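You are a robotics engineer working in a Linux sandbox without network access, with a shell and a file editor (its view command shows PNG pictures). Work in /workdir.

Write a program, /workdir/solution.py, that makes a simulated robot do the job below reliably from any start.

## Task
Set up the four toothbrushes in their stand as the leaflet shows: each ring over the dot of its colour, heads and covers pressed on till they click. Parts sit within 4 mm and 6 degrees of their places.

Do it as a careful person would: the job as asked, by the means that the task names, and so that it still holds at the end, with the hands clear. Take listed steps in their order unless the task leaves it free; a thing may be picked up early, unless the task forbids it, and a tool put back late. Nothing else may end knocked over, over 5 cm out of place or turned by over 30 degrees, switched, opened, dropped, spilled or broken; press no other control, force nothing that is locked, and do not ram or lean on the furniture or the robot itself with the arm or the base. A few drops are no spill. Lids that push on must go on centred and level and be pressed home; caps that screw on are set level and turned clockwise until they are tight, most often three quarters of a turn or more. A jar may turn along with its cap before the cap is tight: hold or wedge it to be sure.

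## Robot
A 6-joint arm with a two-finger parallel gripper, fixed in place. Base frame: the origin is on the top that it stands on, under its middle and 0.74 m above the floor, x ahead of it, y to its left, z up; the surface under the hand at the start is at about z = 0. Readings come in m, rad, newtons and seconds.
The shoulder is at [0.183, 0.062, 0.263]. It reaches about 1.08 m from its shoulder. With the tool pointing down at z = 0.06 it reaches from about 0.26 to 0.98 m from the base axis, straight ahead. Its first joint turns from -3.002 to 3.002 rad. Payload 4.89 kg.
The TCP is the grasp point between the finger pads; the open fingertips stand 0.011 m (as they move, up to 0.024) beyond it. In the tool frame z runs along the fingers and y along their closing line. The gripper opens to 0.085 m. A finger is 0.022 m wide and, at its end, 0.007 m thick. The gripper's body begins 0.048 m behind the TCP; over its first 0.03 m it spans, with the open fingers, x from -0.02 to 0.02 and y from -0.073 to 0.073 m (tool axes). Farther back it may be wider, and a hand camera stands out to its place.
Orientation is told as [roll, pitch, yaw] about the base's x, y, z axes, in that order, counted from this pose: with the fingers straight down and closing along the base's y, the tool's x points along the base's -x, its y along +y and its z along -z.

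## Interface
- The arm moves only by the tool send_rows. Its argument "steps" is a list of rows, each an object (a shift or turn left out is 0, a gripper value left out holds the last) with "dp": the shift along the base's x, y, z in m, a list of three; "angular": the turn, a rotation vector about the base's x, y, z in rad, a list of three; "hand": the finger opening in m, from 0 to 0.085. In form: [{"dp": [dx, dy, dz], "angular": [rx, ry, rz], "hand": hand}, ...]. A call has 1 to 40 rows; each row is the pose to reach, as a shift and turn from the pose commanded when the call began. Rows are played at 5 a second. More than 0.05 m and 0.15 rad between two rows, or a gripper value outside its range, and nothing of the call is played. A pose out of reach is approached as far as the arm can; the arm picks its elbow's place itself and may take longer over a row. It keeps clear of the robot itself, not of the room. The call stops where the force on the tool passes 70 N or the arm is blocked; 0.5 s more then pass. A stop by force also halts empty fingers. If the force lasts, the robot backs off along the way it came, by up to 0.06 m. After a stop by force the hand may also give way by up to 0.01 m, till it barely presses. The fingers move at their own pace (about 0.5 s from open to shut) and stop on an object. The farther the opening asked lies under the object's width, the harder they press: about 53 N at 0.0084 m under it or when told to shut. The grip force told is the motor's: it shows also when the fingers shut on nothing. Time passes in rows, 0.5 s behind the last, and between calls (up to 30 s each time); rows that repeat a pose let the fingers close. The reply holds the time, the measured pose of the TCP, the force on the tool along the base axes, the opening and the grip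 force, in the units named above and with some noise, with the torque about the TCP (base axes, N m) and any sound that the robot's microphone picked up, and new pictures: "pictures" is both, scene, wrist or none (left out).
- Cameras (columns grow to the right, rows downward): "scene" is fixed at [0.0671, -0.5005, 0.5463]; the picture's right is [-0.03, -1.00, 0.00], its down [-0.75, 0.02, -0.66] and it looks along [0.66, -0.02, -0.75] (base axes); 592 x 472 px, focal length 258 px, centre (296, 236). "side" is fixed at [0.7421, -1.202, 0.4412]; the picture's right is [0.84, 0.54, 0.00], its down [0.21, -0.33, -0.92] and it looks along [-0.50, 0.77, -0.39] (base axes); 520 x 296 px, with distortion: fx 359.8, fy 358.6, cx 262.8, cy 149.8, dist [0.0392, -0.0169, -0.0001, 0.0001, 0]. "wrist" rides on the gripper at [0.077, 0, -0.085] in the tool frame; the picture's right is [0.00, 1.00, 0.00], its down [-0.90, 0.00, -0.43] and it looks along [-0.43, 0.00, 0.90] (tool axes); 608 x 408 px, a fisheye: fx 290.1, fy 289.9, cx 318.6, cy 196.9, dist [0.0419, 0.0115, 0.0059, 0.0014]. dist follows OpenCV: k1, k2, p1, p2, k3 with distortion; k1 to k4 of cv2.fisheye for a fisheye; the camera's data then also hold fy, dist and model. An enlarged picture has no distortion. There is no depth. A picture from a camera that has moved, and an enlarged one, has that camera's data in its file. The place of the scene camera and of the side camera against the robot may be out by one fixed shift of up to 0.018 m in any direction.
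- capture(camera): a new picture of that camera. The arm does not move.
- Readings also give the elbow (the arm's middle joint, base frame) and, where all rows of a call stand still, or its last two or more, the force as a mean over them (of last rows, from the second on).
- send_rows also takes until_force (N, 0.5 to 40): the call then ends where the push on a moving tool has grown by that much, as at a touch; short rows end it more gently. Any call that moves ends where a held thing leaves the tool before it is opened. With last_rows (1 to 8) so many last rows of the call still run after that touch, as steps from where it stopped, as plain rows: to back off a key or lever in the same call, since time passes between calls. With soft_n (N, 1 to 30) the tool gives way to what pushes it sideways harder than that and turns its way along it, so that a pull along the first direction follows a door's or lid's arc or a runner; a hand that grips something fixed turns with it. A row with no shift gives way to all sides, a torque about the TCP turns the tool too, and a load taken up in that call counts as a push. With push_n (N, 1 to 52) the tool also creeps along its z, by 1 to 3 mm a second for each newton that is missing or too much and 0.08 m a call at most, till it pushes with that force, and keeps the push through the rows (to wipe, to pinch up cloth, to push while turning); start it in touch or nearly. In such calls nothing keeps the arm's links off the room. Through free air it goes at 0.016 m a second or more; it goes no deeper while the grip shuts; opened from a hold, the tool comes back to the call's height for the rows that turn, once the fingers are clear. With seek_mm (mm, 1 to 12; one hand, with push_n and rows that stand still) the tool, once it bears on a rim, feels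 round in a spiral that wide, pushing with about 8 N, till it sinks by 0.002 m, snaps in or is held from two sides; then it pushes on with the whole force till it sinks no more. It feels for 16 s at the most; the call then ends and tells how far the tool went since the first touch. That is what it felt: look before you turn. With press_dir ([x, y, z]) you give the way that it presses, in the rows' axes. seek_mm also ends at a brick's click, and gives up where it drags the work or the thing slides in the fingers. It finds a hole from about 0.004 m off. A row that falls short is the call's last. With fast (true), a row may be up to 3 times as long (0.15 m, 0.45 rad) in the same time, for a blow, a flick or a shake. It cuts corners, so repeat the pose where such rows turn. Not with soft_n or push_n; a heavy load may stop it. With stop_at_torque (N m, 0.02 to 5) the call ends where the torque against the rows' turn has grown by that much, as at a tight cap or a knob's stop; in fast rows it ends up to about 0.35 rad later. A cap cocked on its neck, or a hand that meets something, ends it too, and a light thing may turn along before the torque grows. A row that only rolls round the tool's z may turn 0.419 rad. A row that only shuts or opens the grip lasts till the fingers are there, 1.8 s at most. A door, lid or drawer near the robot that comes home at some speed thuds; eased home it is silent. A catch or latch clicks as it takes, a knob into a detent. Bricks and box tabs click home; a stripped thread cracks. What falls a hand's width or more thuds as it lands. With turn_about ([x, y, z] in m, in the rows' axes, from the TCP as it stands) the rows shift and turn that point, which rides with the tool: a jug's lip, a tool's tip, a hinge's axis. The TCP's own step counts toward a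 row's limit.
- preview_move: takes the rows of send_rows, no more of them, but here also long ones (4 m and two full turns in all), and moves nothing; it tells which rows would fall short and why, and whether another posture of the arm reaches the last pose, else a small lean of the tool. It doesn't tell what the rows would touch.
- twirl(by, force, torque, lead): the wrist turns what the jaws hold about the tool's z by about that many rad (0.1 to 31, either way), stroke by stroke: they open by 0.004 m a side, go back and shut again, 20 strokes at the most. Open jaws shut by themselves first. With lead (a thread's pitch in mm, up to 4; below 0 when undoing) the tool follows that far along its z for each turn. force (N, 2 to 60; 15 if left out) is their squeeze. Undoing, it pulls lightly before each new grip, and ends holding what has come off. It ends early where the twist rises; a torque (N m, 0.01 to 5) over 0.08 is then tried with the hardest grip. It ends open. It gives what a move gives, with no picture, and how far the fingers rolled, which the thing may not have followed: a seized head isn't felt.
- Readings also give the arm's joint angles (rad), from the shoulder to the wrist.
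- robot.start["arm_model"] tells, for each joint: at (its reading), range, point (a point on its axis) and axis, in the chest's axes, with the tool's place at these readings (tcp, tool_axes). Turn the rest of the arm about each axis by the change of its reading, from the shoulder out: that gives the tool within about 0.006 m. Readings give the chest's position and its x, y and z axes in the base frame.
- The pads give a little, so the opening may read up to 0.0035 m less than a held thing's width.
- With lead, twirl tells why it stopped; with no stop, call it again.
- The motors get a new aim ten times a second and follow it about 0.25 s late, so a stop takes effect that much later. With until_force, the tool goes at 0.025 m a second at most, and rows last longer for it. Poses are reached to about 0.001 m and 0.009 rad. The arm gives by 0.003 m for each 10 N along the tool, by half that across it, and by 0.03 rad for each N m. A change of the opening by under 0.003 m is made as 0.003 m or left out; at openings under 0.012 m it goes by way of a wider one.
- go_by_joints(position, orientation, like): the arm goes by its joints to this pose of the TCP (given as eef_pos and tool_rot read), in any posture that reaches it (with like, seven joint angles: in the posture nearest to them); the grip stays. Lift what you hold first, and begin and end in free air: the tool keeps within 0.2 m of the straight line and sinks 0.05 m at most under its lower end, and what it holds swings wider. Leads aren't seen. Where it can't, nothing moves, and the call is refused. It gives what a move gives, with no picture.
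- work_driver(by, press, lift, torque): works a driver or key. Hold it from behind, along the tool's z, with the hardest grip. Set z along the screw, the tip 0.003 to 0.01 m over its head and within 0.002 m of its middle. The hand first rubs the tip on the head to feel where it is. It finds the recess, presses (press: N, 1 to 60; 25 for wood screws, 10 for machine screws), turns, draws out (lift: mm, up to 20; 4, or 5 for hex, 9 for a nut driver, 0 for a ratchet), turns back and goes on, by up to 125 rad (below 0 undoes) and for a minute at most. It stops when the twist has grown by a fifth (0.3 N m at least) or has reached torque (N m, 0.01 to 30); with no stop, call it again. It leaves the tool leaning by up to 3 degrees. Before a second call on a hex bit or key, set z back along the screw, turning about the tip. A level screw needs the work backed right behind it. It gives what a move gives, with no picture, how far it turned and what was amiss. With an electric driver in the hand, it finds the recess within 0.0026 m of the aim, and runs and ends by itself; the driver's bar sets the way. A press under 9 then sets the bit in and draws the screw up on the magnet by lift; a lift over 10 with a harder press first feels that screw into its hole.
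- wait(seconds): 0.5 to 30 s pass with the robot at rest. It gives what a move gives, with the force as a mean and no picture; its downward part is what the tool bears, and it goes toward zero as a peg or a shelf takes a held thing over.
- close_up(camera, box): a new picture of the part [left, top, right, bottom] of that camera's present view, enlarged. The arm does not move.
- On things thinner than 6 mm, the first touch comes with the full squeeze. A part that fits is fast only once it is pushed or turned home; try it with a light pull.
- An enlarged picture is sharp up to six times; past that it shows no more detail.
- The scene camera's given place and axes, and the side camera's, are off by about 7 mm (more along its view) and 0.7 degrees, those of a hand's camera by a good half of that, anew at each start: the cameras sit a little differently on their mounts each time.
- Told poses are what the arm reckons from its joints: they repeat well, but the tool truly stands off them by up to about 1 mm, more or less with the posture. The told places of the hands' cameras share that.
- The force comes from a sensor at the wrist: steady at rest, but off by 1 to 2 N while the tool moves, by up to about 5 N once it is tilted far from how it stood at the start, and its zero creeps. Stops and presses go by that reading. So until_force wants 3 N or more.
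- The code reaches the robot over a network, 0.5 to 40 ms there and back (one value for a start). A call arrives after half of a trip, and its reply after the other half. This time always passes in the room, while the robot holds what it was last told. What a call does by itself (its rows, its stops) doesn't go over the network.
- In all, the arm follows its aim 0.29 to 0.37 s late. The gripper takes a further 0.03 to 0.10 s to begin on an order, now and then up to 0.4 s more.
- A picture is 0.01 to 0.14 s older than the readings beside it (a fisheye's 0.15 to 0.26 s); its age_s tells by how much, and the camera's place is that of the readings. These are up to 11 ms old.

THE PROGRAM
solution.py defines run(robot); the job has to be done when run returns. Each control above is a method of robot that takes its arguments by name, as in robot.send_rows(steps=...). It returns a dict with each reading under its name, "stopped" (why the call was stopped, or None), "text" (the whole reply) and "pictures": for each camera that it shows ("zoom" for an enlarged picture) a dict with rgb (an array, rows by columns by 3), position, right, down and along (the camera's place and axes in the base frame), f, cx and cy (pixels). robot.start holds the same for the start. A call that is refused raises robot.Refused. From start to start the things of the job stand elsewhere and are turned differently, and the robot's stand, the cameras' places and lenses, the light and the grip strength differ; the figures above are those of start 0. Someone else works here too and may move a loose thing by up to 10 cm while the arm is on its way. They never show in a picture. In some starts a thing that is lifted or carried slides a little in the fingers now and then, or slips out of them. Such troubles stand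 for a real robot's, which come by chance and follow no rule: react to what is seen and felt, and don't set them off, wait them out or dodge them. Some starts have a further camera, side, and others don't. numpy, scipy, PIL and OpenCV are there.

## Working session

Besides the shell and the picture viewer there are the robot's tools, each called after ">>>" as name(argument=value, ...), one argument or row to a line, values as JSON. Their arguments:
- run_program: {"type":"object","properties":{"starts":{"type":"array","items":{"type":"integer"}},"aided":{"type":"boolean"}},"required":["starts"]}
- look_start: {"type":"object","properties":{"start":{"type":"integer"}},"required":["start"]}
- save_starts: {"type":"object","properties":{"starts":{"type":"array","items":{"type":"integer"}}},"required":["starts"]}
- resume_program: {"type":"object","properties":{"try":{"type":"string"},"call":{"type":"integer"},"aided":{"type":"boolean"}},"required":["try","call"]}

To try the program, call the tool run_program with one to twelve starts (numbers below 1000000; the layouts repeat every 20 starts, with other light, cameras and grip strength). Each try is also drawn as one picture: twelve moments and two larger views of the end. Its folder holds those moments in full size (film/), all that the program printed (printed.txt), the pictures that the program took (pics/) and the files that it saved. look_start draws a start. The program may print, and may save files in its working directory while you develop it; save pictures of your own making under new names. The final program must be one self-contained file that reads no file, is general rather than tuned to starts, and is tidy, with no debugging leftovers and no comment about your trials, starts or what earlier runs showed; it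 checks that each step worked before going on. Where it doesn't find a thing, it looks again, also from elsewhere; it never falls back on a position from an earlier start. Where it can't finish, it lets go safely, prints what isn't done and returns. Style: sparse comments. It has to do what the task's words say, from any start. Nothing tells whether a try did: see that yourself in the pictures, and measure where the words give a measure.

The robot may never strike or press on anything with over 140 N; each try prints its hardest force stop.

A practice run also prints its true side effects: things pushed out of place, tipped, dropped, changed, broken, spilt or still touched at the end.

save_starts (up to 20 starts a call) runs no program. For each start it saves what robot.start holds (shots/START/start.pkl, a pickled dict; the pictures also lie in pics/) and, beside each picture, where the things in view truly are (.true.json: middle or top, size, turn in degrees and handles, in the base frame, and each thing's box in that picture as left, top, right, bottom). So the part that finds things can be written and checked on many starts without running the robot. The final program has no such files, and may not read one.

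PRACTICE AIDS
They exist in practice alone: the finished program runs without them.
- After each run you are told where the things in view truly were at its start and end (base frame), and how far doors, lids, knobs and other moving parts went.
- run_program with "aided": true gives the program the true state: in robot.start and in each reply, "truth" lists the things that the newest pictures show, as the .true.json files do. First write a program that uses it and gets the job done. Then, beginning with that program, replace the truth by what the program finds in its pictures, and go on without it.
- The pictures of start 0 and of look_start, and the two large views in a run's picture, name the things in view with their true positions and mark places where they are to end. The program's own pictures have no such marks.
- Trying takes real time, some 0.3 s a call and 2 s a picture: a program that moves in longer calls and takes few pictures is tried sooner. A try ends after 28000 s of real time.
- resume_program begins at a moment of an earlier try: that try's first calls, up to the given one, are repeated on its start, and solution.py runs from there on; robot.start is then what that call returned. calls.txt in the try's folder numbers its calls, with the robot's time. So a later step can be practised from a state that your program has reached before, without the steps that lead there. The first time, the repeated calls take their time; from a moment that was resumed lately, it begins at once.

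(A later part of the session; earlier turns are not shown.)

```bash
cd /workdir && cat aided.py base.py cal.py vis.py; ls runs runs/*0 | head -80; ls shots/0 shots/0/pics; cat shots/0/pics/*scene*true.json | head -c 3000
```

```text
import numpy as np, pickle
from scipy.spatial.transform import Rotation as Rot
R0=np.diag([-1.,1.,-1.]); D=np.radians
def rz(a): return Rot.from_rotvec([0,0,a]).as_matrix()
def wrap(a): return (a+np.pi)%(2*np.pi)-np.pi
KNOWN={'stopped','text','time_s','eef_pos','tool_rot','contact_force','ft_torque','gripper_width','grasp_force','joint angles','elbow',"joints allow a turn about the tool's z of",'chest position','chest axes','truth','pictures','mean force','arm_model'}
class A:
    def __init__(s,robot):
        s.r=robot; s.T=[]; s.tag=''; s.upd(robot.start); s.pc=s.p.copy(); s.Rc=s.R.copy(); s.yaw=0.
    def upd(s,r):
        s.last=r; s.p=np.array(r['eef_pos']); s.R=Rot.from_euler('xyz',r['tool_rot']).as_matrix()@R0
        s.T.append((s.tag,{k:v for k,v in r.items() if k not in('pictures','text')}))
        return r
    def go(s,p,yaw=None,hand=None,v=0.04,w=0.13,hold=1,load=False,**kw):
        yaw=s.yaw if yaw is None else yaw
        d=np.array(p)-s.pc; dy=yaw-s.yaw
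        e=Rot.from_matrix(rz(s.yaw)@R0@s.Rc.T).as_rotvec()
        n=int(max(1,np.ceil(np.linalg.norm(d)/v),np.ceil(abs(dy)/w)))
        if n>38:
            s.go(s.pc+d/2,s.yaw+dy/2,hand,v,w,hold,**kw); return s.go(p,yaw,hand,v,w,hold,**kw)
        rows=[dict(dp=list(d*k/n),angular=list((Rot.from_rotvec([0,0,dy*k/n])*Rot.from_rotvec(e)).as_rotvec())) for k in list(range(1,n+1))+[n]*hold]
        if hand is not None:
            for r in rows: r['hand']=hand
        r=s.upd(s.r.send_rows(steps=rows,**kw)); s.yaw=yaw
        s.pc=np.array(p,float); s.Rc=rz(yaw)@R0
        if r['stopped']: s.pc=s.p.copy()
        elif not load:
            s.pc+=0.3*(s.p-s.pc); s.Rc=Rot.from_rotvec(0.3*Rot.from_matrix(s.R@s.Rc.T).as_rotvec()).as_matrix()@s.Rc
        return r
    def hand(s,h,n=2): return s.upd(s.r.send_rows(steps=[dict(hand=h)]*n))
    def things(s,n): return [t for t in s.last['truth'] if n in t['name']]
def run(robot):
    a=A(robot)
    try: job(a)
    finally: pickle.dump(a.T,open('T.pkl','wb'))
def job(a):
    a.go([*a.p[:2],0.34]); a.go([0.4,-0.5,0.33])
    def stand():
        t=a.things('stand')[0]; return np.array(t['centre'][:2]),D(t['yaw'])
    def hole(k):
        S,sy=stand(); return S+(k-1.5)*0.059*np.array([np.cos(sy),np.sin(sy)])
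    def fit(y): return (y+D(75)+np.pi)%(2*np.pi)-np.pi-D(75)
    def free(n):
        S,sy=stand()
        return [t for t in a.things(n) if t['tilt']<10 and t['foot_top_z'][0]<0.006]
    for kind,zg,op,sq,zs,zh,car in (('handle',0.114,0.038,0.019,0.004,0.045,0.27),('ring',0.0262,0.028,0.013,0.122,0.16,0.22),('head',0.034,0.024,0.0,0.131,0.158,0.23),('cover',0.081,0.04,0.018,0.116,0.205,0.3)):
        for k in range(4):
            name=kind if kind!='ring' else ('blue','pink','green','orange')[k]
            a.tag=f'{kind}{k} approach'
            c=free(name)
            if not c: print('none',name); continue
            t=c[0]
            for i in range(3):
                P=np.array(t['centre']); ty=D(t['yaw']) if kind!='ring' else D(90)
                opts=[ty+o for o in ((D(90),D(-90)) if kind!='cover' else (0,np.pi))]
                dy=stand()[1]-ty
                y0=min(opts,key=lambda y:max(abs(fit(y)+D(75)),abs(fit(y+dy)+D(75)))); y1=fit(y0+dy); y0=fit(y0)
                a.go([*P[:2],max(car-0.04,0.22)],y0,hand=op)
                a.go([*P[:2],zg+(0.08 if kind!='ring' else 0.05)])
                t=min(free(name),key=lambda t:np.linalg.norm(t['centre']-P))
                if np.linalg.norm(t['centre']-P)<0.002: break
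                a.go([*P[:2],max(car-0.04,0.22)])
            z0=t['foot_top_z'][0]
            a.tag=f'{kind}{k} descend'
            r=a.go([*P[:2],zg+z0],v=0.005,until_force=5)
            if r['stopped']: a.go(a.p+[0,0,0.001])
            a.tag=f'{kind}{k} grip'; a.hand(sq); off=a.p[2]-z0
            a.tag=f'{kind}{k} lift'; a.go([*P[:2],a.p[2]+0.03],v=0.015); a.go([*P[:2],car])
            a.tag=f'{kind}{k} carry'; a.go([*hole(k),car],y1)
            a.tag=f'{kind}{k} hover'; a.go([*hole(k),zh+off])
            a.tag=f'{kind}{k} insert'
            r=a.go([*hole(k),zs+off-0.006],v=0.005,until_force=5)
            miss=a.p[2]-off-zs-0.004
            out=f'{kind}{k} w {a.last["gripper_width"]} miss {miss*1000:.1f}'
            if miss>0.004 and r['stopped']:
                a.tag=f'{kind}{k} seek'
                r=a.upd(a.r.send_rows(steps=[{}]*3,push_n=10,seek_mm=4)); miss=a.p[2]-off-zs-0.004
                out+=f' seek -> {miss*1000:.1f} {r["stopped"]} '+str({k:v for k,v in r.items() if k not in KNOWN})
                a.pc=a.p-[0,0,r['contact_force'][2]/2300]
            if kind in('head','cover') and miss<0.004:
                a.tag=f'{kind}{k} press'
                for i in range(16):
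                    r=a.go(a.pc-[0,0,0.0015],load=True)
                    if r.get('heard') or r['contact_force'][2]>45: break
                out+=f' press {r.get("heard")} F {r["contact_force"][2]} at {(a.p[2]-off-zs-0.004)*1000:.1f}'
                a.go([*a.pc[:2],a.p[2]])
            print(out)
            a.tag=f'{kind}{k} release'; a.hand(op); a.go([*a.pc[:2],max(a.p[2]+0.06,0.24)],v=0.03)
import numpy as np, pickle
from scipy.spatial.transform import Rotation as Rot
R0=np.diag([-1.,1.,-1.])
def rz(a): return Rot.from_rotvec([0,0,a]).as_matrix()
class A:
    def __init__(s,robot):
        s.r=robot; s.upd(robot.start); s.log=[]; s.pc=s.p.copy(); s.Rc=s.R.copy(); s.yaw=0.
    def upd(s,r):
        s.last=r; s.p=np.array(r['eef_pos']); s.R=Rot.from_euler('xyz',r['tool_rot']).as_matrix()@R0
        return r
    def go(s,p,yaw=None,hand=None,v=0.04,w=0.13,hold=1,**kw):
        yaw=s.yaw if yaw is None else yaw
        d=np.array(p)-s.pc; dy=yaw-s.yaw
        e=Rot.from_matrix(rz(s.yaw)@R0@s.Rc.T).as_rotvec()
        n=int(max(1,np.ceil(np.linalg.norm(d)/v),np.ceil(abs(dy)/w)))
        rows=[dict(dp=list(d*k/n),angular=list((Rot.from_rotvec([0,0,dy*k/n])*Rot.from_rotvec(e)).as_rotvec())) for k in list(range(1,n+1))+[n]*hold]
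        if hand is not None:
            for r in rows: r['hand']=hand
        r=s.upd(s.r.send_rows(steps=rows,**kw)); s.yaw=yaw
        s.pc=np.array(p,float); s.Rc=rz(yaw)@R0
        if r['stopped']: s.pc=s.p.copy()
        return r
    def hand(s,h,n=3):
        return s.upd(s.r.send_rows(steps=[dict(hand=h)]*n))
    def pic(s,box=None):
        r=s.r.capture(camera='wrist') if box is None else s.r.close_up(camera='wrist',box=box)
        p=r['pictures']['wrist' if box is None else 'zoom']
        s.log.append(dict(pic=p,p=s.p,R=s.R,box=box)); return p
    def save(s): pickle.dump(s.log,open('log.pkl','wb'))
    def show(s,t=''):
        r=s.last; known={'stopped','text','time_s','eef_pos','tool_rot','contact_force','ft_torque','gripper_width','grasp_force','joint angles','elbow',"joints allow a turn about the tool's z of",'chest position','chest axes','truth','pictures'}
        print(t,'t',r['time_s'],'z',r['eef_pos'][2],'e',np.round((s.p-s.pc)*1000,1),np.round(Rot.from_matrix(s.R@s.Rc.T).as_rotvec()*1000).astype(int),'F',r['contact_force'],'w',r['gripper_width'],r['grasp_force'],r['stopped'] or '',{k:v for k,v in r.items() if k not in known} or '')
    def look(s,P,half):
        Pc=np.array([[0,1,0],[-0.9014,0,-0.4331],[-0.4331,0,0.9014]])@(s.R.T@(np.array(P)-s.p)-np.array([0.077,0,-0.085]))
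        th=np.arctan2(np.hypot(Pc[0],Pc[1]),Pc[2]); td=th*(1+0.0419*th**2+0.0115*th**4)
        k=290*td/max(1e-9,np.hypot(Pc[0],Pc[1])); u=318.6+k*Pc[0]; v=196.9+k*Pc[1]
        return s.pic([int(max(0,u-half)),int(max(0,v-half)),int(min(608,u+half)),int(min(408,v+half))])
from vis import *
import vis,sys
L=pickle.load(open('runs/004_start0/log.pkl','rb'))[:20]
def dots(x):
    c,s=np.cos(x[3]),np.sin(x[3])
    return np.array([[x[0]+c*a-s*b,x[1]+s*a+c*b,x[2]] for a in np.array([-1.5,-.5,.5,1.5])*x[4] for b in (-x[5],x[5])])
def blob(v,P):
    G=grid(P,[1,0,0],[0,1,0],0.011,0.011,0.0002); im=v.sample(G).astype(float)
    uv=v.proj(G)
    if uv.min()<0 or uv[...,0].max()>v.rgb.shape[1] or uv[...,1].max()>v.rgb.shape[0]: return
    return G,im
def find(v,P,rad):
    G=grid(P,[1,0,0],[0,1,0],rad,rad,0.00015); im=v.sample(G).astype(float)
    uv=v.proj(G)
    if uv.min()<0 or uv[...,0].max()>v.rgb.shape[1] or uv[...,1].max()>v.rgb.shape[0]: return
    r=np.linalg.norm(G-P,axis=2)
    fg=np.median(im[r<0.0025],0); bg=np.median(im[(r>0.0058)&(r<0.007)],0)
    w=((im-bg)@(fg-bg))/((fg-bg)@(fg-bg))
    w=np.clip((w-0.25)*2,0,1)*(r<0.0062)
    Q=(G*w[...,None]).sum((0,1))/w.sum()
    return Q,np.sqrt(w.sum()/np.pi)*0.00015
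for OFF in (0,0.5):
  vis.OFF=OFF
  for name,sub in (('fish',L[0::2]),('zoom',L[1::2]),('both',L)):
    V=[View(l['pic']) for l in sub]
    he=np.zeros(6); x=np.array([0.351,-0.481,0.036,np.radians(-157),0.06,0.031])
    for it in range(5):
        obs=[]
        for i,v in enumerate(V):
            v.set(he)
            for j,P in enumerate(dots(x)):
                o=find(v,P,0.007)
                if o is None: continue
                for k in range(3):
                    o2=find(v,o[0],0.007)
                    if o2 is None: break
                    o=o2
                if 0.003<o[1]<0.0055: obs.append((i,j,v.proj(o[0]),o[1]))
        def res(z):
            D=dots(z[6:]); [v.set(z[:6]) for v in V]
            return np.concatenate([(V[i].proj(D[j])-uv)/V[i].f*np.linalg.norm(D[j]-V[i].C)*1000 for i,j,uv,_ in obs])
        r=least_squares(res,np.r_[he,x],loss='soft_l1',f_scale=0.3,x_scale=1e-3); he=r.x[:6]; x=r.x[6:]
    e=res(r.x).reshape(-1,2)
    np.set_printoptions(precision=3,suppress=True,linewidth=200)
    print(OFF,name,len(obs),'he',np.degrees(he[:3]),he[3:]*1000,'x',x*[1000,1000,1000,57.296,1000,1000],'rms',np.sqrt((e**2).mean()),'rad',np.median([o[3] for o in obs]))
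    if name=='zoom':
        I=np.array([o[0] for o in obs])
        print([ (np.round(e[I==i].mean(0),2).tolist(),round(e[I==i].std(0).mean(),2)) for i in range(len(V))])
import numpy as np, cv2, pickle
from scipy.spatial.transform import Rotation as Rot
from scipy.optimize import least_squares
class View:
    def __init__(s,pic,he=np.zeros(6)):
        s.pic=pic; s.rgb=pic['rgb']
        M=np.array([pic['right'],pic['down'],pic['along']],float)
        U,_,Vt=np.linalg.svd(M); s.M0=U@Vt; s.C0=np.array(pic['position'],float)
        s.fish=pic.get('model')=='fisheye'
        s.f=np.array([pic['f'],pic.get('fy',pic['f'])]); s.c=np.array([pic['cx'],pic['cy']]); s.set(he)
    def set(s,he):
        s.M=Rot.from_rotvec(he[:3]).as_matrix()@s.M0; s.C=s.C0+s.M0.T@he[3:6]; return s
    def proj(s,P):
        Q=(np.asarray(P)-s.C)@s.M.T
        if s.fish:
            r=np.maximum(np.hypot(Q[...,0],Q[...,1]),1e-12); t=np.arctan2(r,Q[...,2]); k=s.pic['dist']; t2=t*t
            g=t*(1+t2*(k[0]+t2*(k[1]+t2*(k[2]+t2*k[3]))))/r
        else: g=1/np.maximum(Q[...,2],1e-6)
        return Q[...,:2]*g[...,None]*s.f+s.c-OFF
    def sample(s,P):
        uv=s.proj(P).astype(np.float32)
        return cv2.remap(s.rgb,uv[...,0],uv[...,1],cv2.INTER_CUBIC)
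OFF=0.5
def grid(c,ex,ey,hx,hy,res):
    a=np.arange(-hx,hx+res/2,res); b=np.arange(-hy,hy+res/2,res)
    return np.array(c)+a[None,:,None]*np.array(ex)+b[:,None,None]*np.array(ey)
runs:
002_start0
003_start0
004_start0
005_start0
006_start0
007_start0
008_start0
008_start1
008_start2
008_start3
008_start4
008_start5

runs/002_start0:
calls.txt
film
film.png
pics
printed.txt
solution.py

runs/003_start0:
calls.txt
film
film.png
log.pkl
pics
printed.txt
solution.py

runs/004_start0:
calls.txt
film
film.png
log.pkl
pics
printed.txt
solution.py

runs/005_start0:
calls.txt
film
film.png
log.pkl
pics
printed.txt
solution.py

runs/006_start0:
calls.txt
film
film.png
log.pkl
pics
printed.txt
solution.py

runs/007_start0:
T.pkl
calls.txt
film
film.png
pics
printed.txt
solution.py

runs/008_start0:
T.pkl
calls.txt
film
film.png
pics
printed.txt
solution.py
shots/0:
pics
start.pkl

shots/0/pics:
000_scene.json
000_scene.png
000_scene.true.json
000_side.json
000_side.png
000_side.true.json
000_wrist.json
000_wrist.png
000_wrist.true.json
{"time_s": 0.0, "things": [{"name": "toothbrush stand", "centre": [0.351, -0.481, 0.018], "size": [0.25, 0.076, 0.036], "yaw": -157.0, "tilt": 0, "foot_top_z": [0.0, 0.036], "box": [254, 245, 325, 354]}, {"name": "toothbrush handle", "centre": [0.247, -0.88, 0.078], "size": [0.027, 0.027, 0.147], "yaw": 90.0, "tilt": 0, "foot_top_z": [0.004, 0.151], "box": [477, 305, 530, 343]}, {"name": "blue marker ring", "centre": [0.409, -0.815, 0.004], "size": [0.019, 0.018, 0.009], "yaw": 111.0, "tilt": 0, "foot_top_z": [0.0, 0.009], "box": [418, 268, 427, 277]}, {"name": "toothbrush handle", "centre": [0.247, -0.82, 0.078], "size": [0.027, 0.027, 0.147], "yaw": 90.0, "tilt": 0, "foot_top_z": [0.004, 0.151], "box": [448, 306, 494, 344]}, {"name": "pink marker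 ring", "centre": [0.323, -0.88, 0.008], "size": [0.019, 0.018, 0.009], "yaw": 90.0, "tilt": 0, "foot_top_z": [0.004, 0.013], "box": [459, 299, 470, 308]}, {"name": "toothbrush handle", "centre": [0.247, -0.76, 0.078], "size": [0.027, 0.027, 0.147], "yaw": 90.0, "tilt": 0, "foot_top_z": [0.004, 0.151], "box": [418, 306, 457, 344]}, {"name": "green marker ring", "centre": [0.323, -0.7, 0.008], "size": [0.019, 0.018, 0.009], "yaw": 90.0, "tilt": 0, "foot_top_z": [0.004, 0.013], "box": [380, 300, 390, 310]}, {"name": "toothbrush handle", "centre": [0.247, -0.7, 0.078], "size": [0.027, 0.027, 0.147], "yaw": 90.0, "tilt": 0, "foot_top_z": [0.004, 0.151], "box": [388, 307, 420, 345]}, {"name": "orange marker ring", "centre": [0.348, -0.815, 0.008], "size": [0.019, 0.018, 0.009], "yaw": -17.0, "tilt": 0, "foot_top_z": [0.004, 0.013], "box": [427, 289, 437, 299]}, {"name": "sonic brush head", "centre": [0.324, -0.3, 0.037], "size": [0.013, 0.015, 0.066], "yaw": 90.0, "tilt": 0, "foot_top_z": [0.004, 0.07], "box": [193, 292, 208, 312]}, {"name": "travel cover", "centre": [0.247, -0.3, 0.047], "size": [0.026, 0.026, 0.086], "yaw": 90.0, "tilt": 0, "foot_top_z": [0.004, 0.091], "box": [175, 321, 203, 351]}, {"name": "sonic brush head", "centre": [0.324, -0.24, 0.037], "size": [0.013, 0.015, 0.066], "yaw": 90.0, "tilt": 0, "foot_top_z": [0.004, 0.07], "box": [164, 292, 180, 313]}, {"name": "travel cover", "centre": [0.247, -0.24, 0.047], "size": [0.026, 0.026, 0.086], "yaw": 90.0, "tilt": 0, "foot_top_z": [0.004, 0.091], "box": [141, 322, 173, 352]}, {"name": "sonic brush head", "centre": [0.324, -0.18, 0.037], "size": [0.013, 0.015, 0.066], "yaw": 90.0, "tilt": 0, "foot_top_z": [0.004, 0.07], "box": [134, 293, 153, 313]}, {"name": "travel cover", "centre": [0.247, -0.18, 0.047], "size":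 [0.026, 0.026, 0.086], "yaw": 90.0, "tilt": 0, "foot_top_z": [0.004, 0.091], "box": [107, 323, 144, 353]}, {"name": "sonic brush head", "centre": [0.324, -0.12, 0.037], "size": [0.013, 0.015, 0.066], "yaw": 90.0, "tilt": 0, "foot_top_z": [0.004, 0.07], "box": [104, 293, 126, 314]}]}
```

View /workdir/start0/pics/000_scene.png

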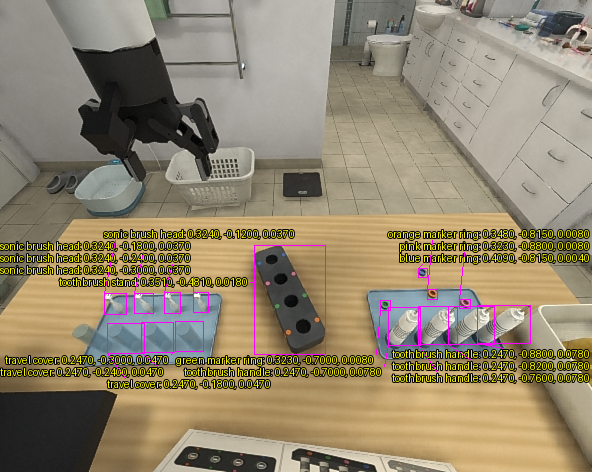

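```bash
cd /workdir && cat mont.py && python3 mont.py v/a.png 5 0.65 $(for i in $(seq 0 19); do echo shots/$i/pics/000_scene.png; done) && python3 mont.py v/b.png 5 0.62 $(for i in $(seq 0 19); do echo shots/$i/pics/000_wrist.png; done); ls shots/*/pics/000_side.png | wc -l; cat tab.py; python3 tab.py | head -70
```

```text
import cv2, numpy as np, sys
def mont(files, out, cols=2, scale=1.0, crop=None):
    ims=[]
    for f in files:
        im=cv2.imread(f) if isinstance(f,str) else f
        if crop: im=im[crop[1]:crop[3],crop[0]:crop[2]]
        if scale!=1: im=cv2.resize(im,None,fx=scale,fy=scale,interpolation=cv2.INTER_CUBIC if scale>1 else cv2.INTER_AREA)
        ims.append(im)
    h=max(i.shape[0] for i in ims); w=max(i.shape[1] for i in ims)
    rows=(len(ims)+cols-1)//cols
    M=np.zeros((rows*h,cols*w,3),np.uint8)
    for k,i in enumerate(ims):
        M[k//cols*h:k//cols*h+i.shape[0],k%cols*w:k%cols*w+i.shape[1]]=i
    cv2.imwrite(out,M)
if __name__=='__main__':
    mont(sys.argv[4:],sys.argv[1],int(sys.argv[2]),float(sys.argv[3]))
20
import json,pickle,numpy as np
for s in range(20):
    d=pickle.load(open(f'shots/{s}/start.pkl','rb'))
    T={}
    for c in ['scene','side','wrist']:
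        try: t=json.load(open(f'shots/{s}/pics/000_{c}.true.json'))['things']
        except: continue
        for x in t: T[(x['name'],tuple(x['centre']))]=x
    print('---',s,d['eef_pos'],d['tool_rot'],list(d['pictures']),d['joint angles'], {c:(p['rgb'].shape[:2],p['f']) for c,p in d['pictures'].items()})
    names=sorted(set(k[0] for k in T))
    for n in names:
        print('   ',n,[ (x['centre'],x['yaw']) for k,x in sorted(T.items()) if k[0]==n][:: 3 if 'ring' not in n and 'stand' not in n else 1])
--- 0 [0.3759, -0.3269, 0.327] [0.0, -0.002, 0.0] ['scene', 'wrist', 'side'] [-1.103, -0.094, 0.0, 1.969, 1.874, 1.569, -1.103] {'scene': ((472, 592), 258.4), 'wrist': ((408, 608), 290.1), 'side': ((296, 520), 359.8)}
    blue marker ring [([0.409, -0.815, 0.004], 111.0)]
    green marker ring [([0.323, -0.7, 0.008], 90.0)]
    orange marker ring [([0.348, -0.815, 0.008], -17.0)]
    pink marker ring [([0.323, -0.88, 0.008], 90.0)]
    sonic brush head [([0.324, -0.3, 0.037], 90.0), ([0.324, -0.12, 0.037], 90.0)]
    toothbrush handle [([0.247, -0.88, 0.078], 90.0), ([0.247, -0.7, 0.078], 90.0)]
    toothbrush stand [([0.351, -0.481, 0.018], -157.0)]
    travel cover [([0.247, -0.3, 0.047], 90.0)]
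--- 1 [-0.0772, -0.7722, 0.3394] [0.0, 0.002, 0.002] ['scene', 'wrist', 'side'] [-1.918, 0.723, 0.0, 0.85, 1.571, 1.573, -1.92] {'scene': ((472, 592), 256.6), 'wrist': ((408, 608), 290.1), 'side': ((296, 520), 360.7)}
    blue marker ring [([0.243, -0.785, 0.008], -2.0)]
    green marker ring [([0.273, -0.75, 0.008], 90.0)]
    orange marker ring [([0.339, -0.781, 0.004], -108.0)]
    pink marker ring [([0.273, -0.93, 0.008], 90.0)]
    sonic brush head [([0.268, -0.352, 0.037], 84.0), ([0.287, -0.173, 0.037], 84.0)]
    toothbrush handle [([0.197, -0.93, 0.078], 90.0), ([0.197, -0.75, 0.078], 90.0)]
    toothbrush stand [([0.238, -0.542, 0.018], 73.0)]
    travel cover [([0.191, -0.343, 0.047], 84.0)]
--- 2 [0.1179, -0.5268, 0.353] [0.0, 0.0, 0.0] ['scene', 'wrist', 'side'] [-1.717, 0.075, 0.0, 1.733, 1.808, 1.571, -1.717] {'scene': ((472, 592), 251.8), 'wrist': ((408, 608), 290.1), 'side': ((296, 520), 377.0)}
    blue marker ring [([0.393, -0.742, 0.008], 119.0)]
    green marker ring [([0.373, -0.7, 0.008], 90.0)]
    orange marker ring [([0.373, -0.82, 0.008], 90.0)]
    pink marker ring [([0.373, -0.88, 0.008], 90.0)]
    sonic brush head [([0.374, -0.3, 0.037], 90.0), ([0.374, -0.12, 0.037], 90.0)]
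    toothbrush handle [([0.297, -0.88, 0.078], 90.0), ([0.297, -0.7, 0.078], 90.0)]
    toothbrush stand [([0.328, -0.578, 0.018], -4.0)]
    travel cover [([0.297, -0.3, 0.047], 90.0)]
--- 3 [0.5325, -0.1559, 0.2586] [0.0, 0.0, 0.0] ['scene', 'wrist', 'side'] [-0.592, 0.08, 0.0, 1.984, 2.065, 1.571, -0.592] {'scene': ((472, 592), 267.1), 'wrist': ((408, 608), 290.1), 'side': ((296, 520), 338.9)}
    blue marker ring [([0.498, -0.742, 0.004], 157.0)]
    green marker ring [([0.363, -0.662, 0.008], 97.0)]
    orange marker ring [([0.461, -0.805, 0.004], 15.0)]
    pink marker ring [([0.385, -0.841, 0.008], 97.0)]
    sonic brush head [([0.374, -0.3, 0.037], 90.0), ([0.374, -0.12, 0.037], 90.0)]
    toothbrush handle [([0.288, -0.671, 0.078], 97.0), ([0.31, -0.85, 0.078], 97.0)]
    toothbrush stand [([0.357, -0.539, 0.018], 174.0)]
    travel cover [([0.297, -0.3, 0.047], 90.0)]
--- 4 [0.1712, -0.5016, 0.2739] [0.0, 0.0, 0.0] ['scene', 'wrist', 'side'] [-1.616, 0.099, 0.0, 1.918, 2.019, 1.571, -1.616] {'scene': ((472, 592), 260.9), 'wrist': ((408, 608), 290.1), 'side': ((296, 520), 362.3)}
    blue marker ring [([0.387, -0.869, 0.008], 63.0)]
    green marker ring [([0.373, -0.75, 0.008], 90.0)]
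    orange marker ring [([0.432, -0.857, 0.004], 3.0)]
    pink marker ring [([0.373, -0.93, 0.008], 90.0)]
    sonic brush head [([0.374, -0.35, 0.037], 90.0), ([0.374, -0.17, 0.037], 90.0)]
    toothbrush handle [([0.297, -0.93, 0.078], 90.0), ([0.297, -0.75, 0.078], 90.0)]
    toothbrush stand [([0.396, -0.557, 0.018], 133.0)]
    travel cover [([0.297, -0.35, 0.047], 90.0)]
--- 5 [0.4208, -0.4841, 0.3094] [0.0, 0.002, 0.0] ['scene', 'wrist', 'side'] [-1.154, 0.276, 0.0, 1.606, 1.881, 1.573, -1.154] {'scene': ((472, 592), 273.7), 'wrist': ((408, 608), 290.1), 'side': ((296, 520), 347.2)}
    blue marker ring [([0.448, -0.861, 0.004], -123.0)]
    green marker ring [([0.37, -0.738, 0.008], 90.0)]
    orange marker ring [([0.448, -0.756, 0.004], -2.0)]
    pink marker ring [([0.369, -0.918, 0.008], 90.0)]
    sonic brush head [([0.374, -0.35, 0.037], 90.0), ([0.374, -0.17, 0.037], 90.0)]
    toothbrush handle [([0.293, -0.918, 0.078], 90.0), ([0.294, -0.738, 0.078], 90.0)]
    toothbrush stand [([0.42, -0.538, 0.018], 67.0)]
    travel cover [([0.297, -0.35, 0.047], 90.0)]
--- 6 [0.5212, -0.2853, 0.2885] [0.0, -0.002, 0.0] ['scene', 'wrist', 'side'] [-0.805, 0.152, 0.0, 1.819, 1.97, 1.569, -0.803] {'scene': ((472, 592), 298.1), 'wrist': ((408, 608), 290.1), 'side': ((296, 520), 394.6)}
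    blue marker ring [([0.355, -0.801, 0.008], 137.0)]
    green marker ring [([0.373, -0.75, 0.008], 90.0)]
    orange marker ring [([0.451, -0.833, 0.004], -3.0)]
    pink marker ring [([0.373, -0.93, 0.008], 90.0)]
    sonic brush head [([0.374, -0.35, 0.037], 90.0), ([0.374, -0.17, 0.037], 90.0)]
    toothbrush handle [([0.297, -0.93, 0.078], 90.0), ([0.297, -0.75, 0.078], 90.0)]
    toothbrush stand [([0.323, -0.565, 0.018], 133.0)]
    travel cover [([0.297, -0.35, 0.047], 90.0)]
--- 7 [0.3848, -0.2806, 0.346] [0.0, 0.0, 0.0] ['scene', 'wrist', 'side'] [-1.03, -0.173, 0.0, 1.984, 1.812, 1.571, -1.03] {'scene': ((472, 592), 215.4), 'wrist': ((408, 608), 290.1), 'side': ((296, 520), 385.8)}
    blue marker ring [([0.354, -0.869, 0.008], -48.0)]
    green marker ring [([0.373, -0.75, 0.008], 90.0)]
    orange marker ring [([0.445, -0.79, 0.004], -145.0)]
    pink marker ring [([0.373, -0.93, 0.008], 90.0)]
    sonic brush head [([0.374, -0.35, 0.037], 90.0), ([0.374, -0.17, 0.037], 90.0)]
    toothbrush handle [([0.297, -0.93, 0.078], 90.0), ([0.297, -0.75, 0.078], 90.0)]
```

View /workdir/v/a.png

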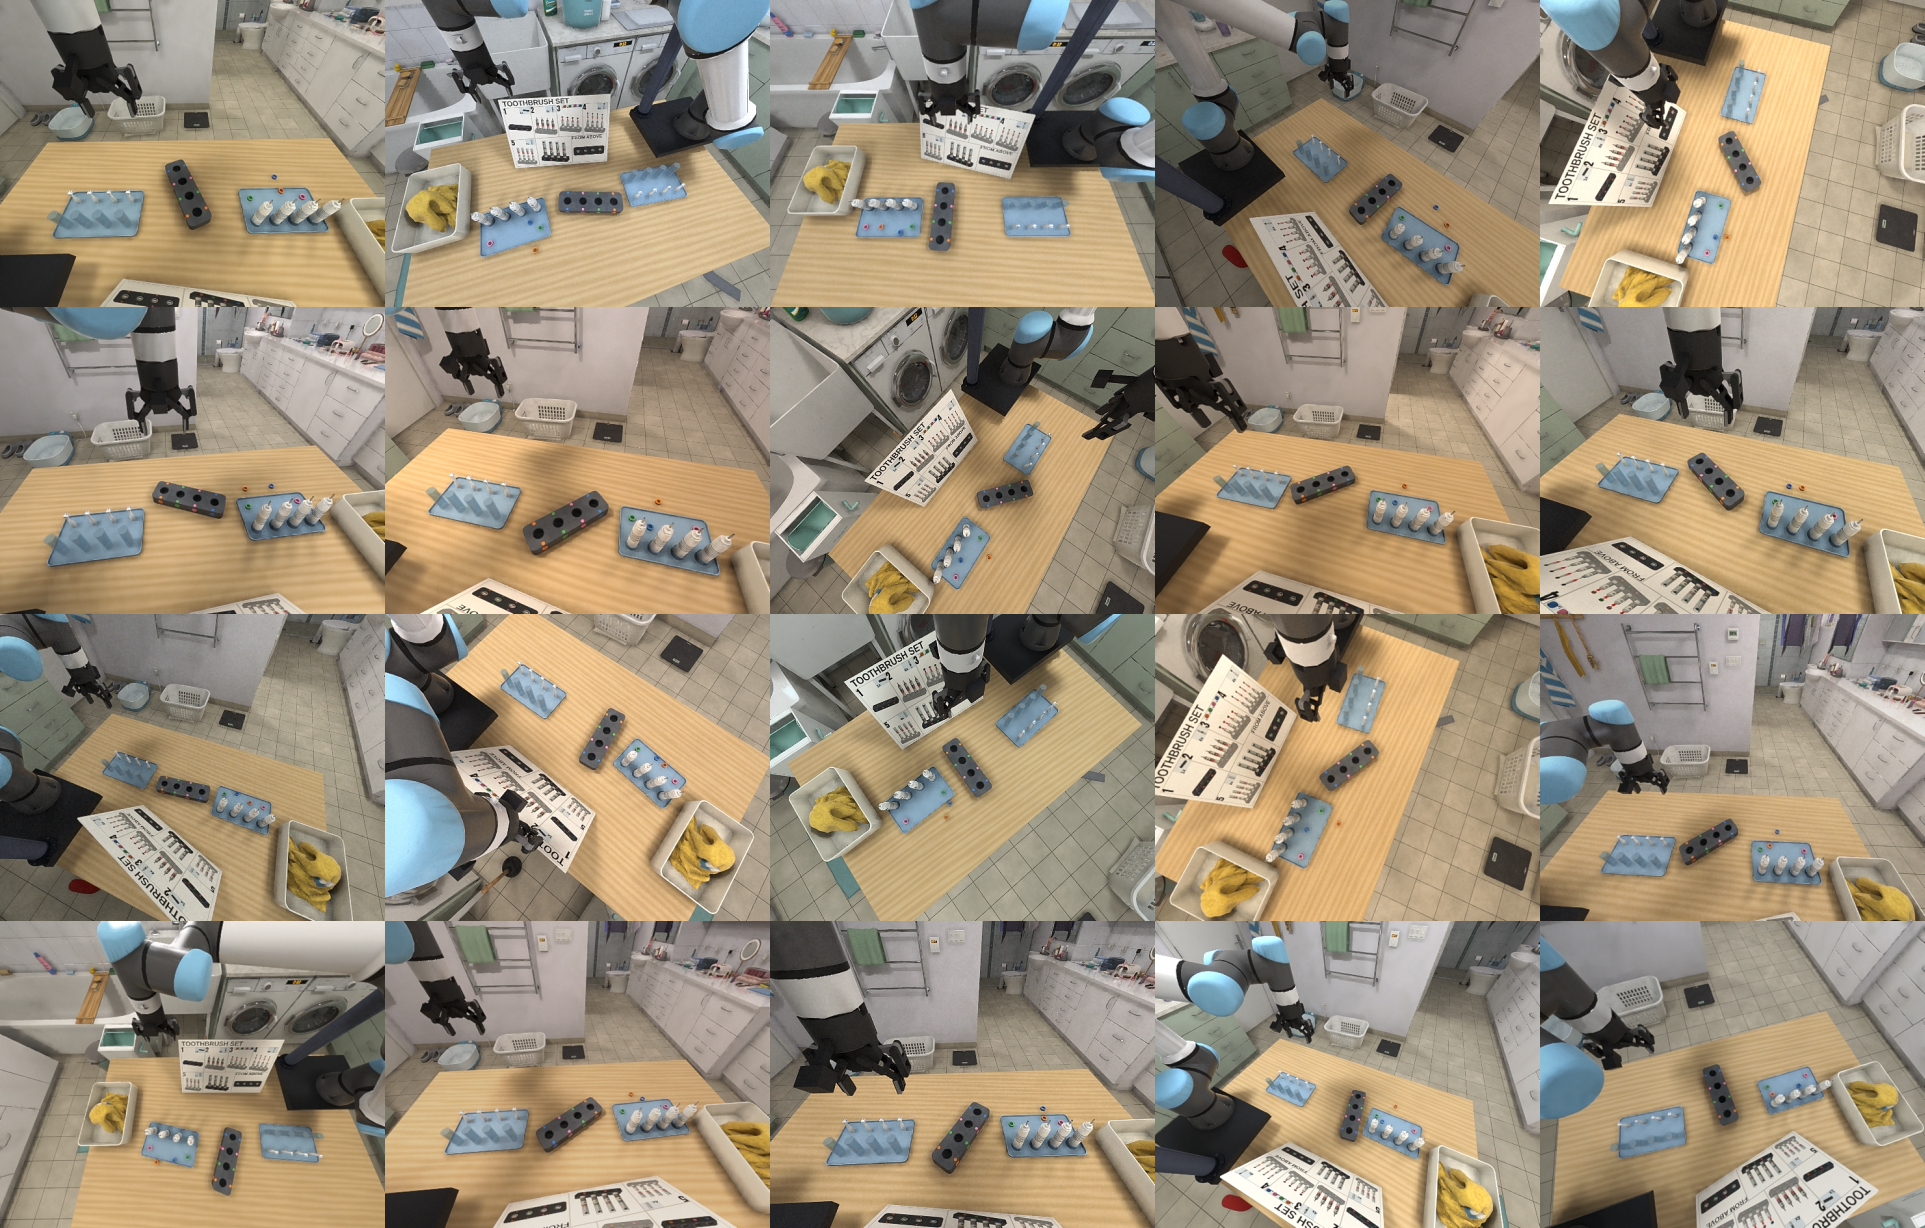

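View /workdir/v/b.png

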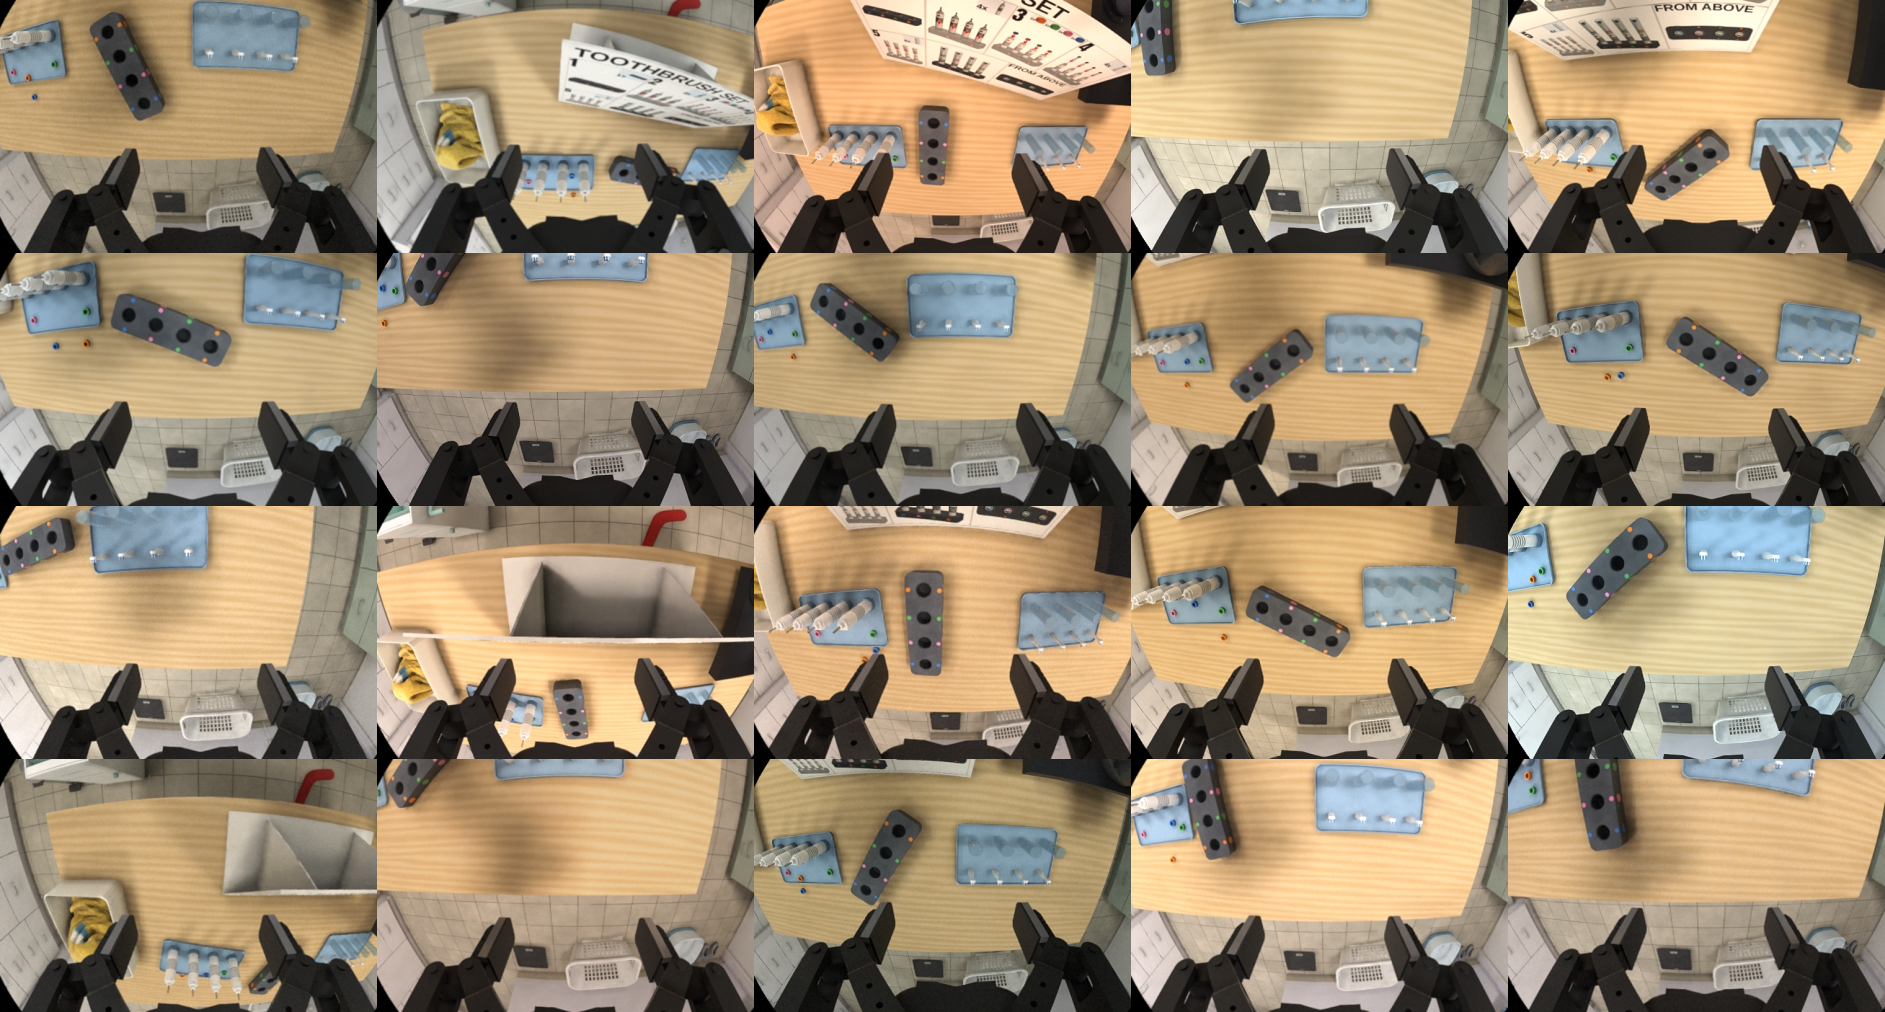

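```bash
cd /workdir && python3 -c "
import pickle,numpy as np
d=pickle.load(open('shots/0/start.pkl','rb'))
print(d.keys()); print(d['arm_model']); print({k:v for k,v in d['pictures']['wrist'].items() if k!='rgb'})
print(d[\"joints allow a turn about the tool's z of\"])
L=pickle.load(open('runs/004_start0/log.pkl','rb'))
for i in (0,1,21): print({k:v for k,v in L[i]['pic'].items() if k!='rgb'},L[i]['box'],L[i]['pic']['rgb'].shape)
"; head -c 900 runs/008_start1/calls.txt; cat runs/008_start1/printed.txt | head -20
```

```text
dict_keys(['stopped', 'text', 'time_s', 'eef_pos', 'tool_rot', 'contact_force', 'ft_torque', 'gripper_width', 'grasp_force', 'joint angles', 'elbow', 'chest position', 'chest axes', 'pictures', 'arm_model'])
{'at': [-1.1027, -0.09442, 0.0, 1.96838, 1.87518, 1.56923, -1.1034], 'range': [[-2.96706, 2.96706], [-1.65806, 1.95477], [0.0, 0.0], [0.03491, 2.86234], [-1.15192, 4.76475], [-2.96706, 2.96706], [-3.05433, 3.05433]], 'point': [[0.06, 0.0, 0.0], [0.1831, 0.0623, 0.0], [0.1831, 0.0623, 0.0], [0.0482, 0.0389, 0.4231], [0.217, -0.295, 0.3061], [0.3303, -0.2376, 0.3061], [0.3756, -0.3269, 0.2063]], 'axis': [[0.0, 0.0, 1.0], [0.8924, 0.4513, 0.0], [0.0, 0.0, 0.0], [0.8924, 0.4513, 0.0], [-0.8924, -0.4513, 0.0], [-0.4513, 0.8924, -0.0012], [0.0019, -0.0004, -1.0]], 'slides': [False, False, False, False, False, False, False], 'tcp': [0.3759, -0.327, 0.0642], 'tool_axes': [[-1.0, -0.0008, -0.0019], [-0.0008, 1.0, -0.0004], [0.0019, -0.0004, -1.0]]}
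{'position': array([ 0.2988, -0.3272,  0.4112]), 'right': array([-1.4e-03,  1.0e+00, -7.0e-04]), 'down': array([0.9014, 0.0016, 0.4331]), 'along': array([ 0.4331, -0.    , -0.9014]), 'f': 290.1, 'cx': 318.6, 'cy': 196.9, 'fy': 289.9, 'dist': array([0.0419, 0.0115, 0.0059, 0.0014]), 'model': 'fisheye', 'age_s': 0.176}
1 1.1 s send_rows
2 4.8 s send_rows
3 8.0 s send_rows
4 9.4 s send_rows
5 12.5 s send_rows
6 13.6 s send_rows
7 14.9 s send_rows
8 15.8 s send_rows
9 16.7 s send_rows
10 19.4 s send_rows
11 20.7 s send_rows
12 23.0 s send_rows
13 24.3 s send_rows
14 26.0 s send_rows
15 28.5 s send_rows
16 29.8 s send_rows
17 30.7 s send_rows
18 32.0 s send_rows
19 32.9 s send_rows
20 33.8 s send_rows
21 36.7 s send_rows
22 37.8 s send_rows
23 40.4 s send_rows
24 41.6 s send_rows
25 43.2 s send_rows
26 45.9 s send_rows
27 47.2 s send_rows
28 49.0 s send_rows
29 50.1 s send_rows
30 51.4 s send_rows
31 52.3 s send_rows
32 53.2 s send_rows
33 56.5 s send_rows
34 57.8 s send_rows
35 60.1 s send_rows
36 61.4 s send_rows
37 62.9 s send_rows
38 66.0 s send_rows
39 67.2 s send_rows
40 68.1 s send_rows
41 69.4 s send_rows
42 70.3 s send_rows
43 71.2 s send_rows
44 74.8 s send_rows
45 75.9 s send_rows
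46 78.4 s senhandle0 w 0.0187 miss -45.5
handle1 w 0.0187 miss -34.6
handle2 w 0.0187 miss -41.4
handle3 w 0.0187 miss -34.5
ring0 w 0.0175 miss -9.5
ring1 w 0.0127 miss -61.0
ring2 w 0.0127 miss -9.9
ring3 w 0.0175 miss -9.8
head0 w 0.0132 miss -9.9 press None F 0.5 at -34.0
head1 w 0.0132 miss -10.0 press None F 0.5 at -33.7
head2 w 0.0132 miss -10.2 press None F 0.0 at -33.7
head3 w 0.0132 miss -10.2 press None F 0.3 at -34.1
cover0 w 0.0253 miss -9.9 press None F 0.1 at -33.6
cover1 w 0.0253 miss -10.0 press None F -0.2 at -34.3
cover2 w 0.0255 miss -8.3 press None F -0.1 at -32.1
none coverTraceback (most recent call last):
  File "<string>", line 5, in <module>
    print(d["joints allow a turn about the tool's z of"])
          ~^^^^^^^^^^^^^^^^^^^^^^^^^^^^^^^^^^^^^^^^^^^^^
KeyError: "joints allow a turn about the tool's z of"
```

```bash
cd /workdir && python3 -c "
import pickle,numpy as np
L=pickle.load(open('runs/004_start0/log.pkl','rb'))
for i in (0,1,21): print({k:v for k,v in L[i]['pic'].items() if k!='rgb'},L[i]['box'],L[i]['pic']['rgb'].shape)
for s in range(20):
    d=pickle.load(open(f'shots/{s}/start.pkl','rb')); w=d['pictures']['wrist']; print(s,d['chest position'],d['arm_model']['point'][0],w['f'],w['cx'],w['cy'],np.round(w['position']-d['eef_pos'],4),w['along'],d['gripper_width'])
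"; cat runs/008_start3/printed.txt;  cat runs/008_start0/printed.txt
```

```text
{'position': array([ 0.2394, -0.528 ,  0.2876]), 'right': array([-0.3884,  0.9215, -0.0036]), 'down': array([0.8304, 0.3516, 0.4323]), 'along': array([ 0.3996,  0.1649, -0.9017]), 'f': 290.1, 'cx': 318.6, 'cy': 196.9, 'fy': 289.9, 'dist': array([0.0419, 0.0115, 0.0059, 0.0014]), 'model': 'fisheye', 'age_s': 0.185} None (408, 608, 3)
{'position': array([ 0.2394, -0.528 ,  0.2876]), 'right': array([-0.3884,  0.9215, -0.0036]), 'down': array([0.8304, 0.3516, 0.4323]), 'along': array([ 0.3996,  0.1649, -0.9017]), 'f': 598.4, 'cx': 302.9, 'cy': 306.2, 'age_s': 0.172} [189, 66, 449, 326] (608, 608, 3)
{'position': array([ 0.4298, -0.6992,  0.2128]), 'right': array([ 0.0069, -1.    , -0.0013]), 'down': array([-0.4184, -0.0041,  0.9082]), 'along': array([-0.9082, -0.0058, -0.4184]), 'f': 2268.1, 'cx': 308.4, 'cy': 310.9, 'age_s': 0.162} [284, 162, 352, 230] (608, 608, 3)
0 [0.0, 0.0, 0.263] [0.06, 0.0, 0.0] 290.1 318.6 196.9 [-0.0771 -0.0003  0.0842] [ 0.4331 -0.     -0.9014] 0.0853
1 [0.0001, 0.0002, 0.2629] [0.06, 0.0, 0.0] 290.1 318.6 196.9 [-0.0754 -0.0002  0.0815] [ 0.428   0.002  -0.9038] 0.0853
2 [0.0, 0.0001, 0.2629] [0.06, 0.0, 0.0] 290.1 318.6 196.9 [-0.0767 -0.0003  0.084 ] [ 0.4314 -0.0011 -0.9022] 0.085
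3 [-0.0001, 0.0001, 0.2629] [0.06, 0.0, 0.0] 290.1 318.6 196.9 [-0.0769 -0.0001  0.0839] [ 4.301e-01  6.000e-04 -9.028e-01] 0.0853
4 [0.0001, 0.0002, 0.2628] [0.06, 0.0, 0.0] 290.1 318.6 196.9 [-0.077   0.0003  0.0842] [ 0.4301 -0.0011 -0.9028] 0.0852
5 [-0.0002, -0.0002, 0.263] [0.06, 0.0, 0.0] 290.1 318.6 196.9 [-0.0768 -0.0002  0.0842] [ 0.4283  0.0018 -0.9036] 0.085
6 [-0.0001, 0.0, 0.2631] [0.06, 0.0, 0.0] 290.1 318.6 196.9 [-0.0773  0.0004  0.0843] [ 4.326e-01 -3.000e-04 -9.015e-01] 0.0853
7 [-0.0, -0.0, 0.2631] [0.06, 0.0, 0.0] 290.1 318.6 196.9 [-0.0769  0.0001  0.0842] [ 4.297e-01  9.000e-04 -9.030e-01] 0.085
8 [-0.0001, -0.0002, 0.2631] [0.06, 0.0, 0.0] 290.1 318.6 196.9 [-0.0766  0.0002  0.0838] [ 4.309e-01  4.000e-04 -9.024e-01] 0.0851
9 [0.0002, 0.0, 0.2631] [0.06, 0.0, 0.0] 290.1 318.6 196.9 [-0.077   0.      0.0843] [ 4.304e-01 -1.000e-04 -9.026e-01] 0.0851
10 [-0.0001, 0.0001, 0.263] [0.06, 0.0, 0.0] 290.1 318.6 196.9 [-0.0768 -0.0002  0.0842] [ 0.4313  0.0018 -0.9022] 0.0851
11 [-0.0, 0.0, 0.2629] [0.06, 0.0, 0.0] 290.1 318.6 196.9 [-0.0767  0.0002  0.0843] [ 4.300e-01 -8.000e-04 -9.028e-01] 0.0851
12 [-0.0002, 0.0002, 0.2629] [0.06, 0.0, 0.0] 290.1 318.6 196.9 [-0.0769 -0.0001  0.0841] [ 4.317e-01 -5.000e-04 -9.021e-01] 0.0853
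13 [0.0001, -0.0, 0.2631] [0.06, 0.0, 0.0] 290.1 318.6 196.9 [-0.0766 -0.0001  0.0843] [ 4.290e-01  4.000e-04 -9.033e-01] 0.0853
14 [0.0, 0.0002, 0.263] [0.06, 0.0, 0.0] 290.1 318.6 196.9 [-0.0769 -0.0001  0.0843] [ 0.4288 -0.0019 -0.9034] 0.0851
15 [0.0, 0.0001, 0.2629] [0.06, 0.0, 0.0] 290.1 318.6 196.9 [-0.0772  0.0001  0.0842] [ 0.4315  0.0011 -0.9021] 0.0852
16 [-0.0, 0.0, 0.2631] [0.06, 0.0, 0.0] 290.1 318.6 196.9 [-0.0769  0.0001  0.084 ] [ 4.309e-01  4.000e-04 -9.024e-01] 0.0851
17 [-0.0, -0.0001, 0.2631] [0.06, 0.0, 0.0] 290.1 318.6 196.9 [-0.0767  0.0001  0.0842] [ 4.312e-01  7.000e-04 -9.022e-01] 0.0853
18 [-0.0, 0.0002, 0.263] [0.06, 0.0, 0.0] 290.1 318.6 196.9 [-0.0768  0.0001  0.0843] [ 4.309e-01 -5.000e-04 -9.024e-01] 0.085
19 [0.0001, 0.0001, 0.2631] [0.06, 0.0, 0.0] 290.1 318.6 196.9 [-0.0771  0.      0.0842] [ 4.298e-01  1.000e-04 -9.029e-01] 0.0852
handle0 w 0.0265 miss -0.1
handle1 w 0.0267 miss 0.2
handle2 w 0.0265 miss 0.9
handle3 w 0.0265 miss -0.1
ring0 w 0.0184 miss -0.1
ring1 w 0.0184 miss -0.1
ring2 w 0.0184 miss 0.0
ring3 w 0.0132 miss -2.6
head0 w 0.0132 miss 18.0 seek -> 5.8 stopped in row 3: it sank and bears again, or is held from two sides; the commanded pose is now the measured one {'the tool went since the first touch': [0.0038, 0.0008, -0.007], 'stopped in row 3': 'it sank and bears again, or is held from two sides; the commanded pose is now the measured one'}
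head1 w 0.0127 miss 12.8 seek -> 11.2 None {'the tool went since the first touch': [0.001, 0.0, -0.0013]}
head2 w 0.0132 miss 12.3 seek -> 5.2 None {'the tool went since the first touch': [-0.0004, -0.0008, -0.0008]}
head3 w 0.0132 miss 12.5 seek -> 5.3 None {'the tool went since the first touch': [0.001, 0.0002, -0.0011]}
cover0 w 0.0251 miss 3.0 press snap F 35.0 at -0.6
cover1 w 0.0251 miss 10.6 seek -> 10.0 None {'the tool went since the first touch': [-0.0002, -0.0011, -0.001]}
cover2 w 0.0251 miss 2.2 press snap F 24.1 at -0.1
none cover
handle0 w 0.0267 miss -0.7
handle1 w 0.0267 miss -0.6
handle2 w 0.0267 miss -0.3
handle3 w 0.0267 miss -0.4
ring0 w 0.018 miss -0.5
ring1 w 0.0132 miss -9.6
ring2 w 0.0185 miss -0.4
ring3 w 0.0127 miss -9.1
head0 w 0.0132 miss 12.3 seek -> 5.2 None {'the tool went since the first touch': [-0.0003, -0.001, -0.0011]}
head1 w 0.0132 miss 19.7 seek -> 20.0 None {'the tool went since the first touch': [-0.0001, -0.0009, 0.0001]}
head2 w 0.0132 miss 20.3 seek -> 20.0 None {'the tool went since the first touch': [0.0001, -0.0012, 0.0]}
head3 w 0.0132 miss 19.9 seek -> 19.9 None {'the tool went since the first touch': [-0.0004, -0.0012, 0.0001]}
cover0 w 0.0253 miss 13.4 seek -> 2.4 None {'the tool went since the first touch': [0.0006, 0.0006, -0.0018]} press snap F 30.1 at -0.1
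cover1 w 0.0253 miss 4.1 seek -> 1.4 None {'the tool went since the first touch': [-0.0012, 0.0005, 0.0001]} press snap F 27.0 at 0.0
cover2 w 0.026 miss 1.6 press snap F 20.3 at 0.1
none cover
```

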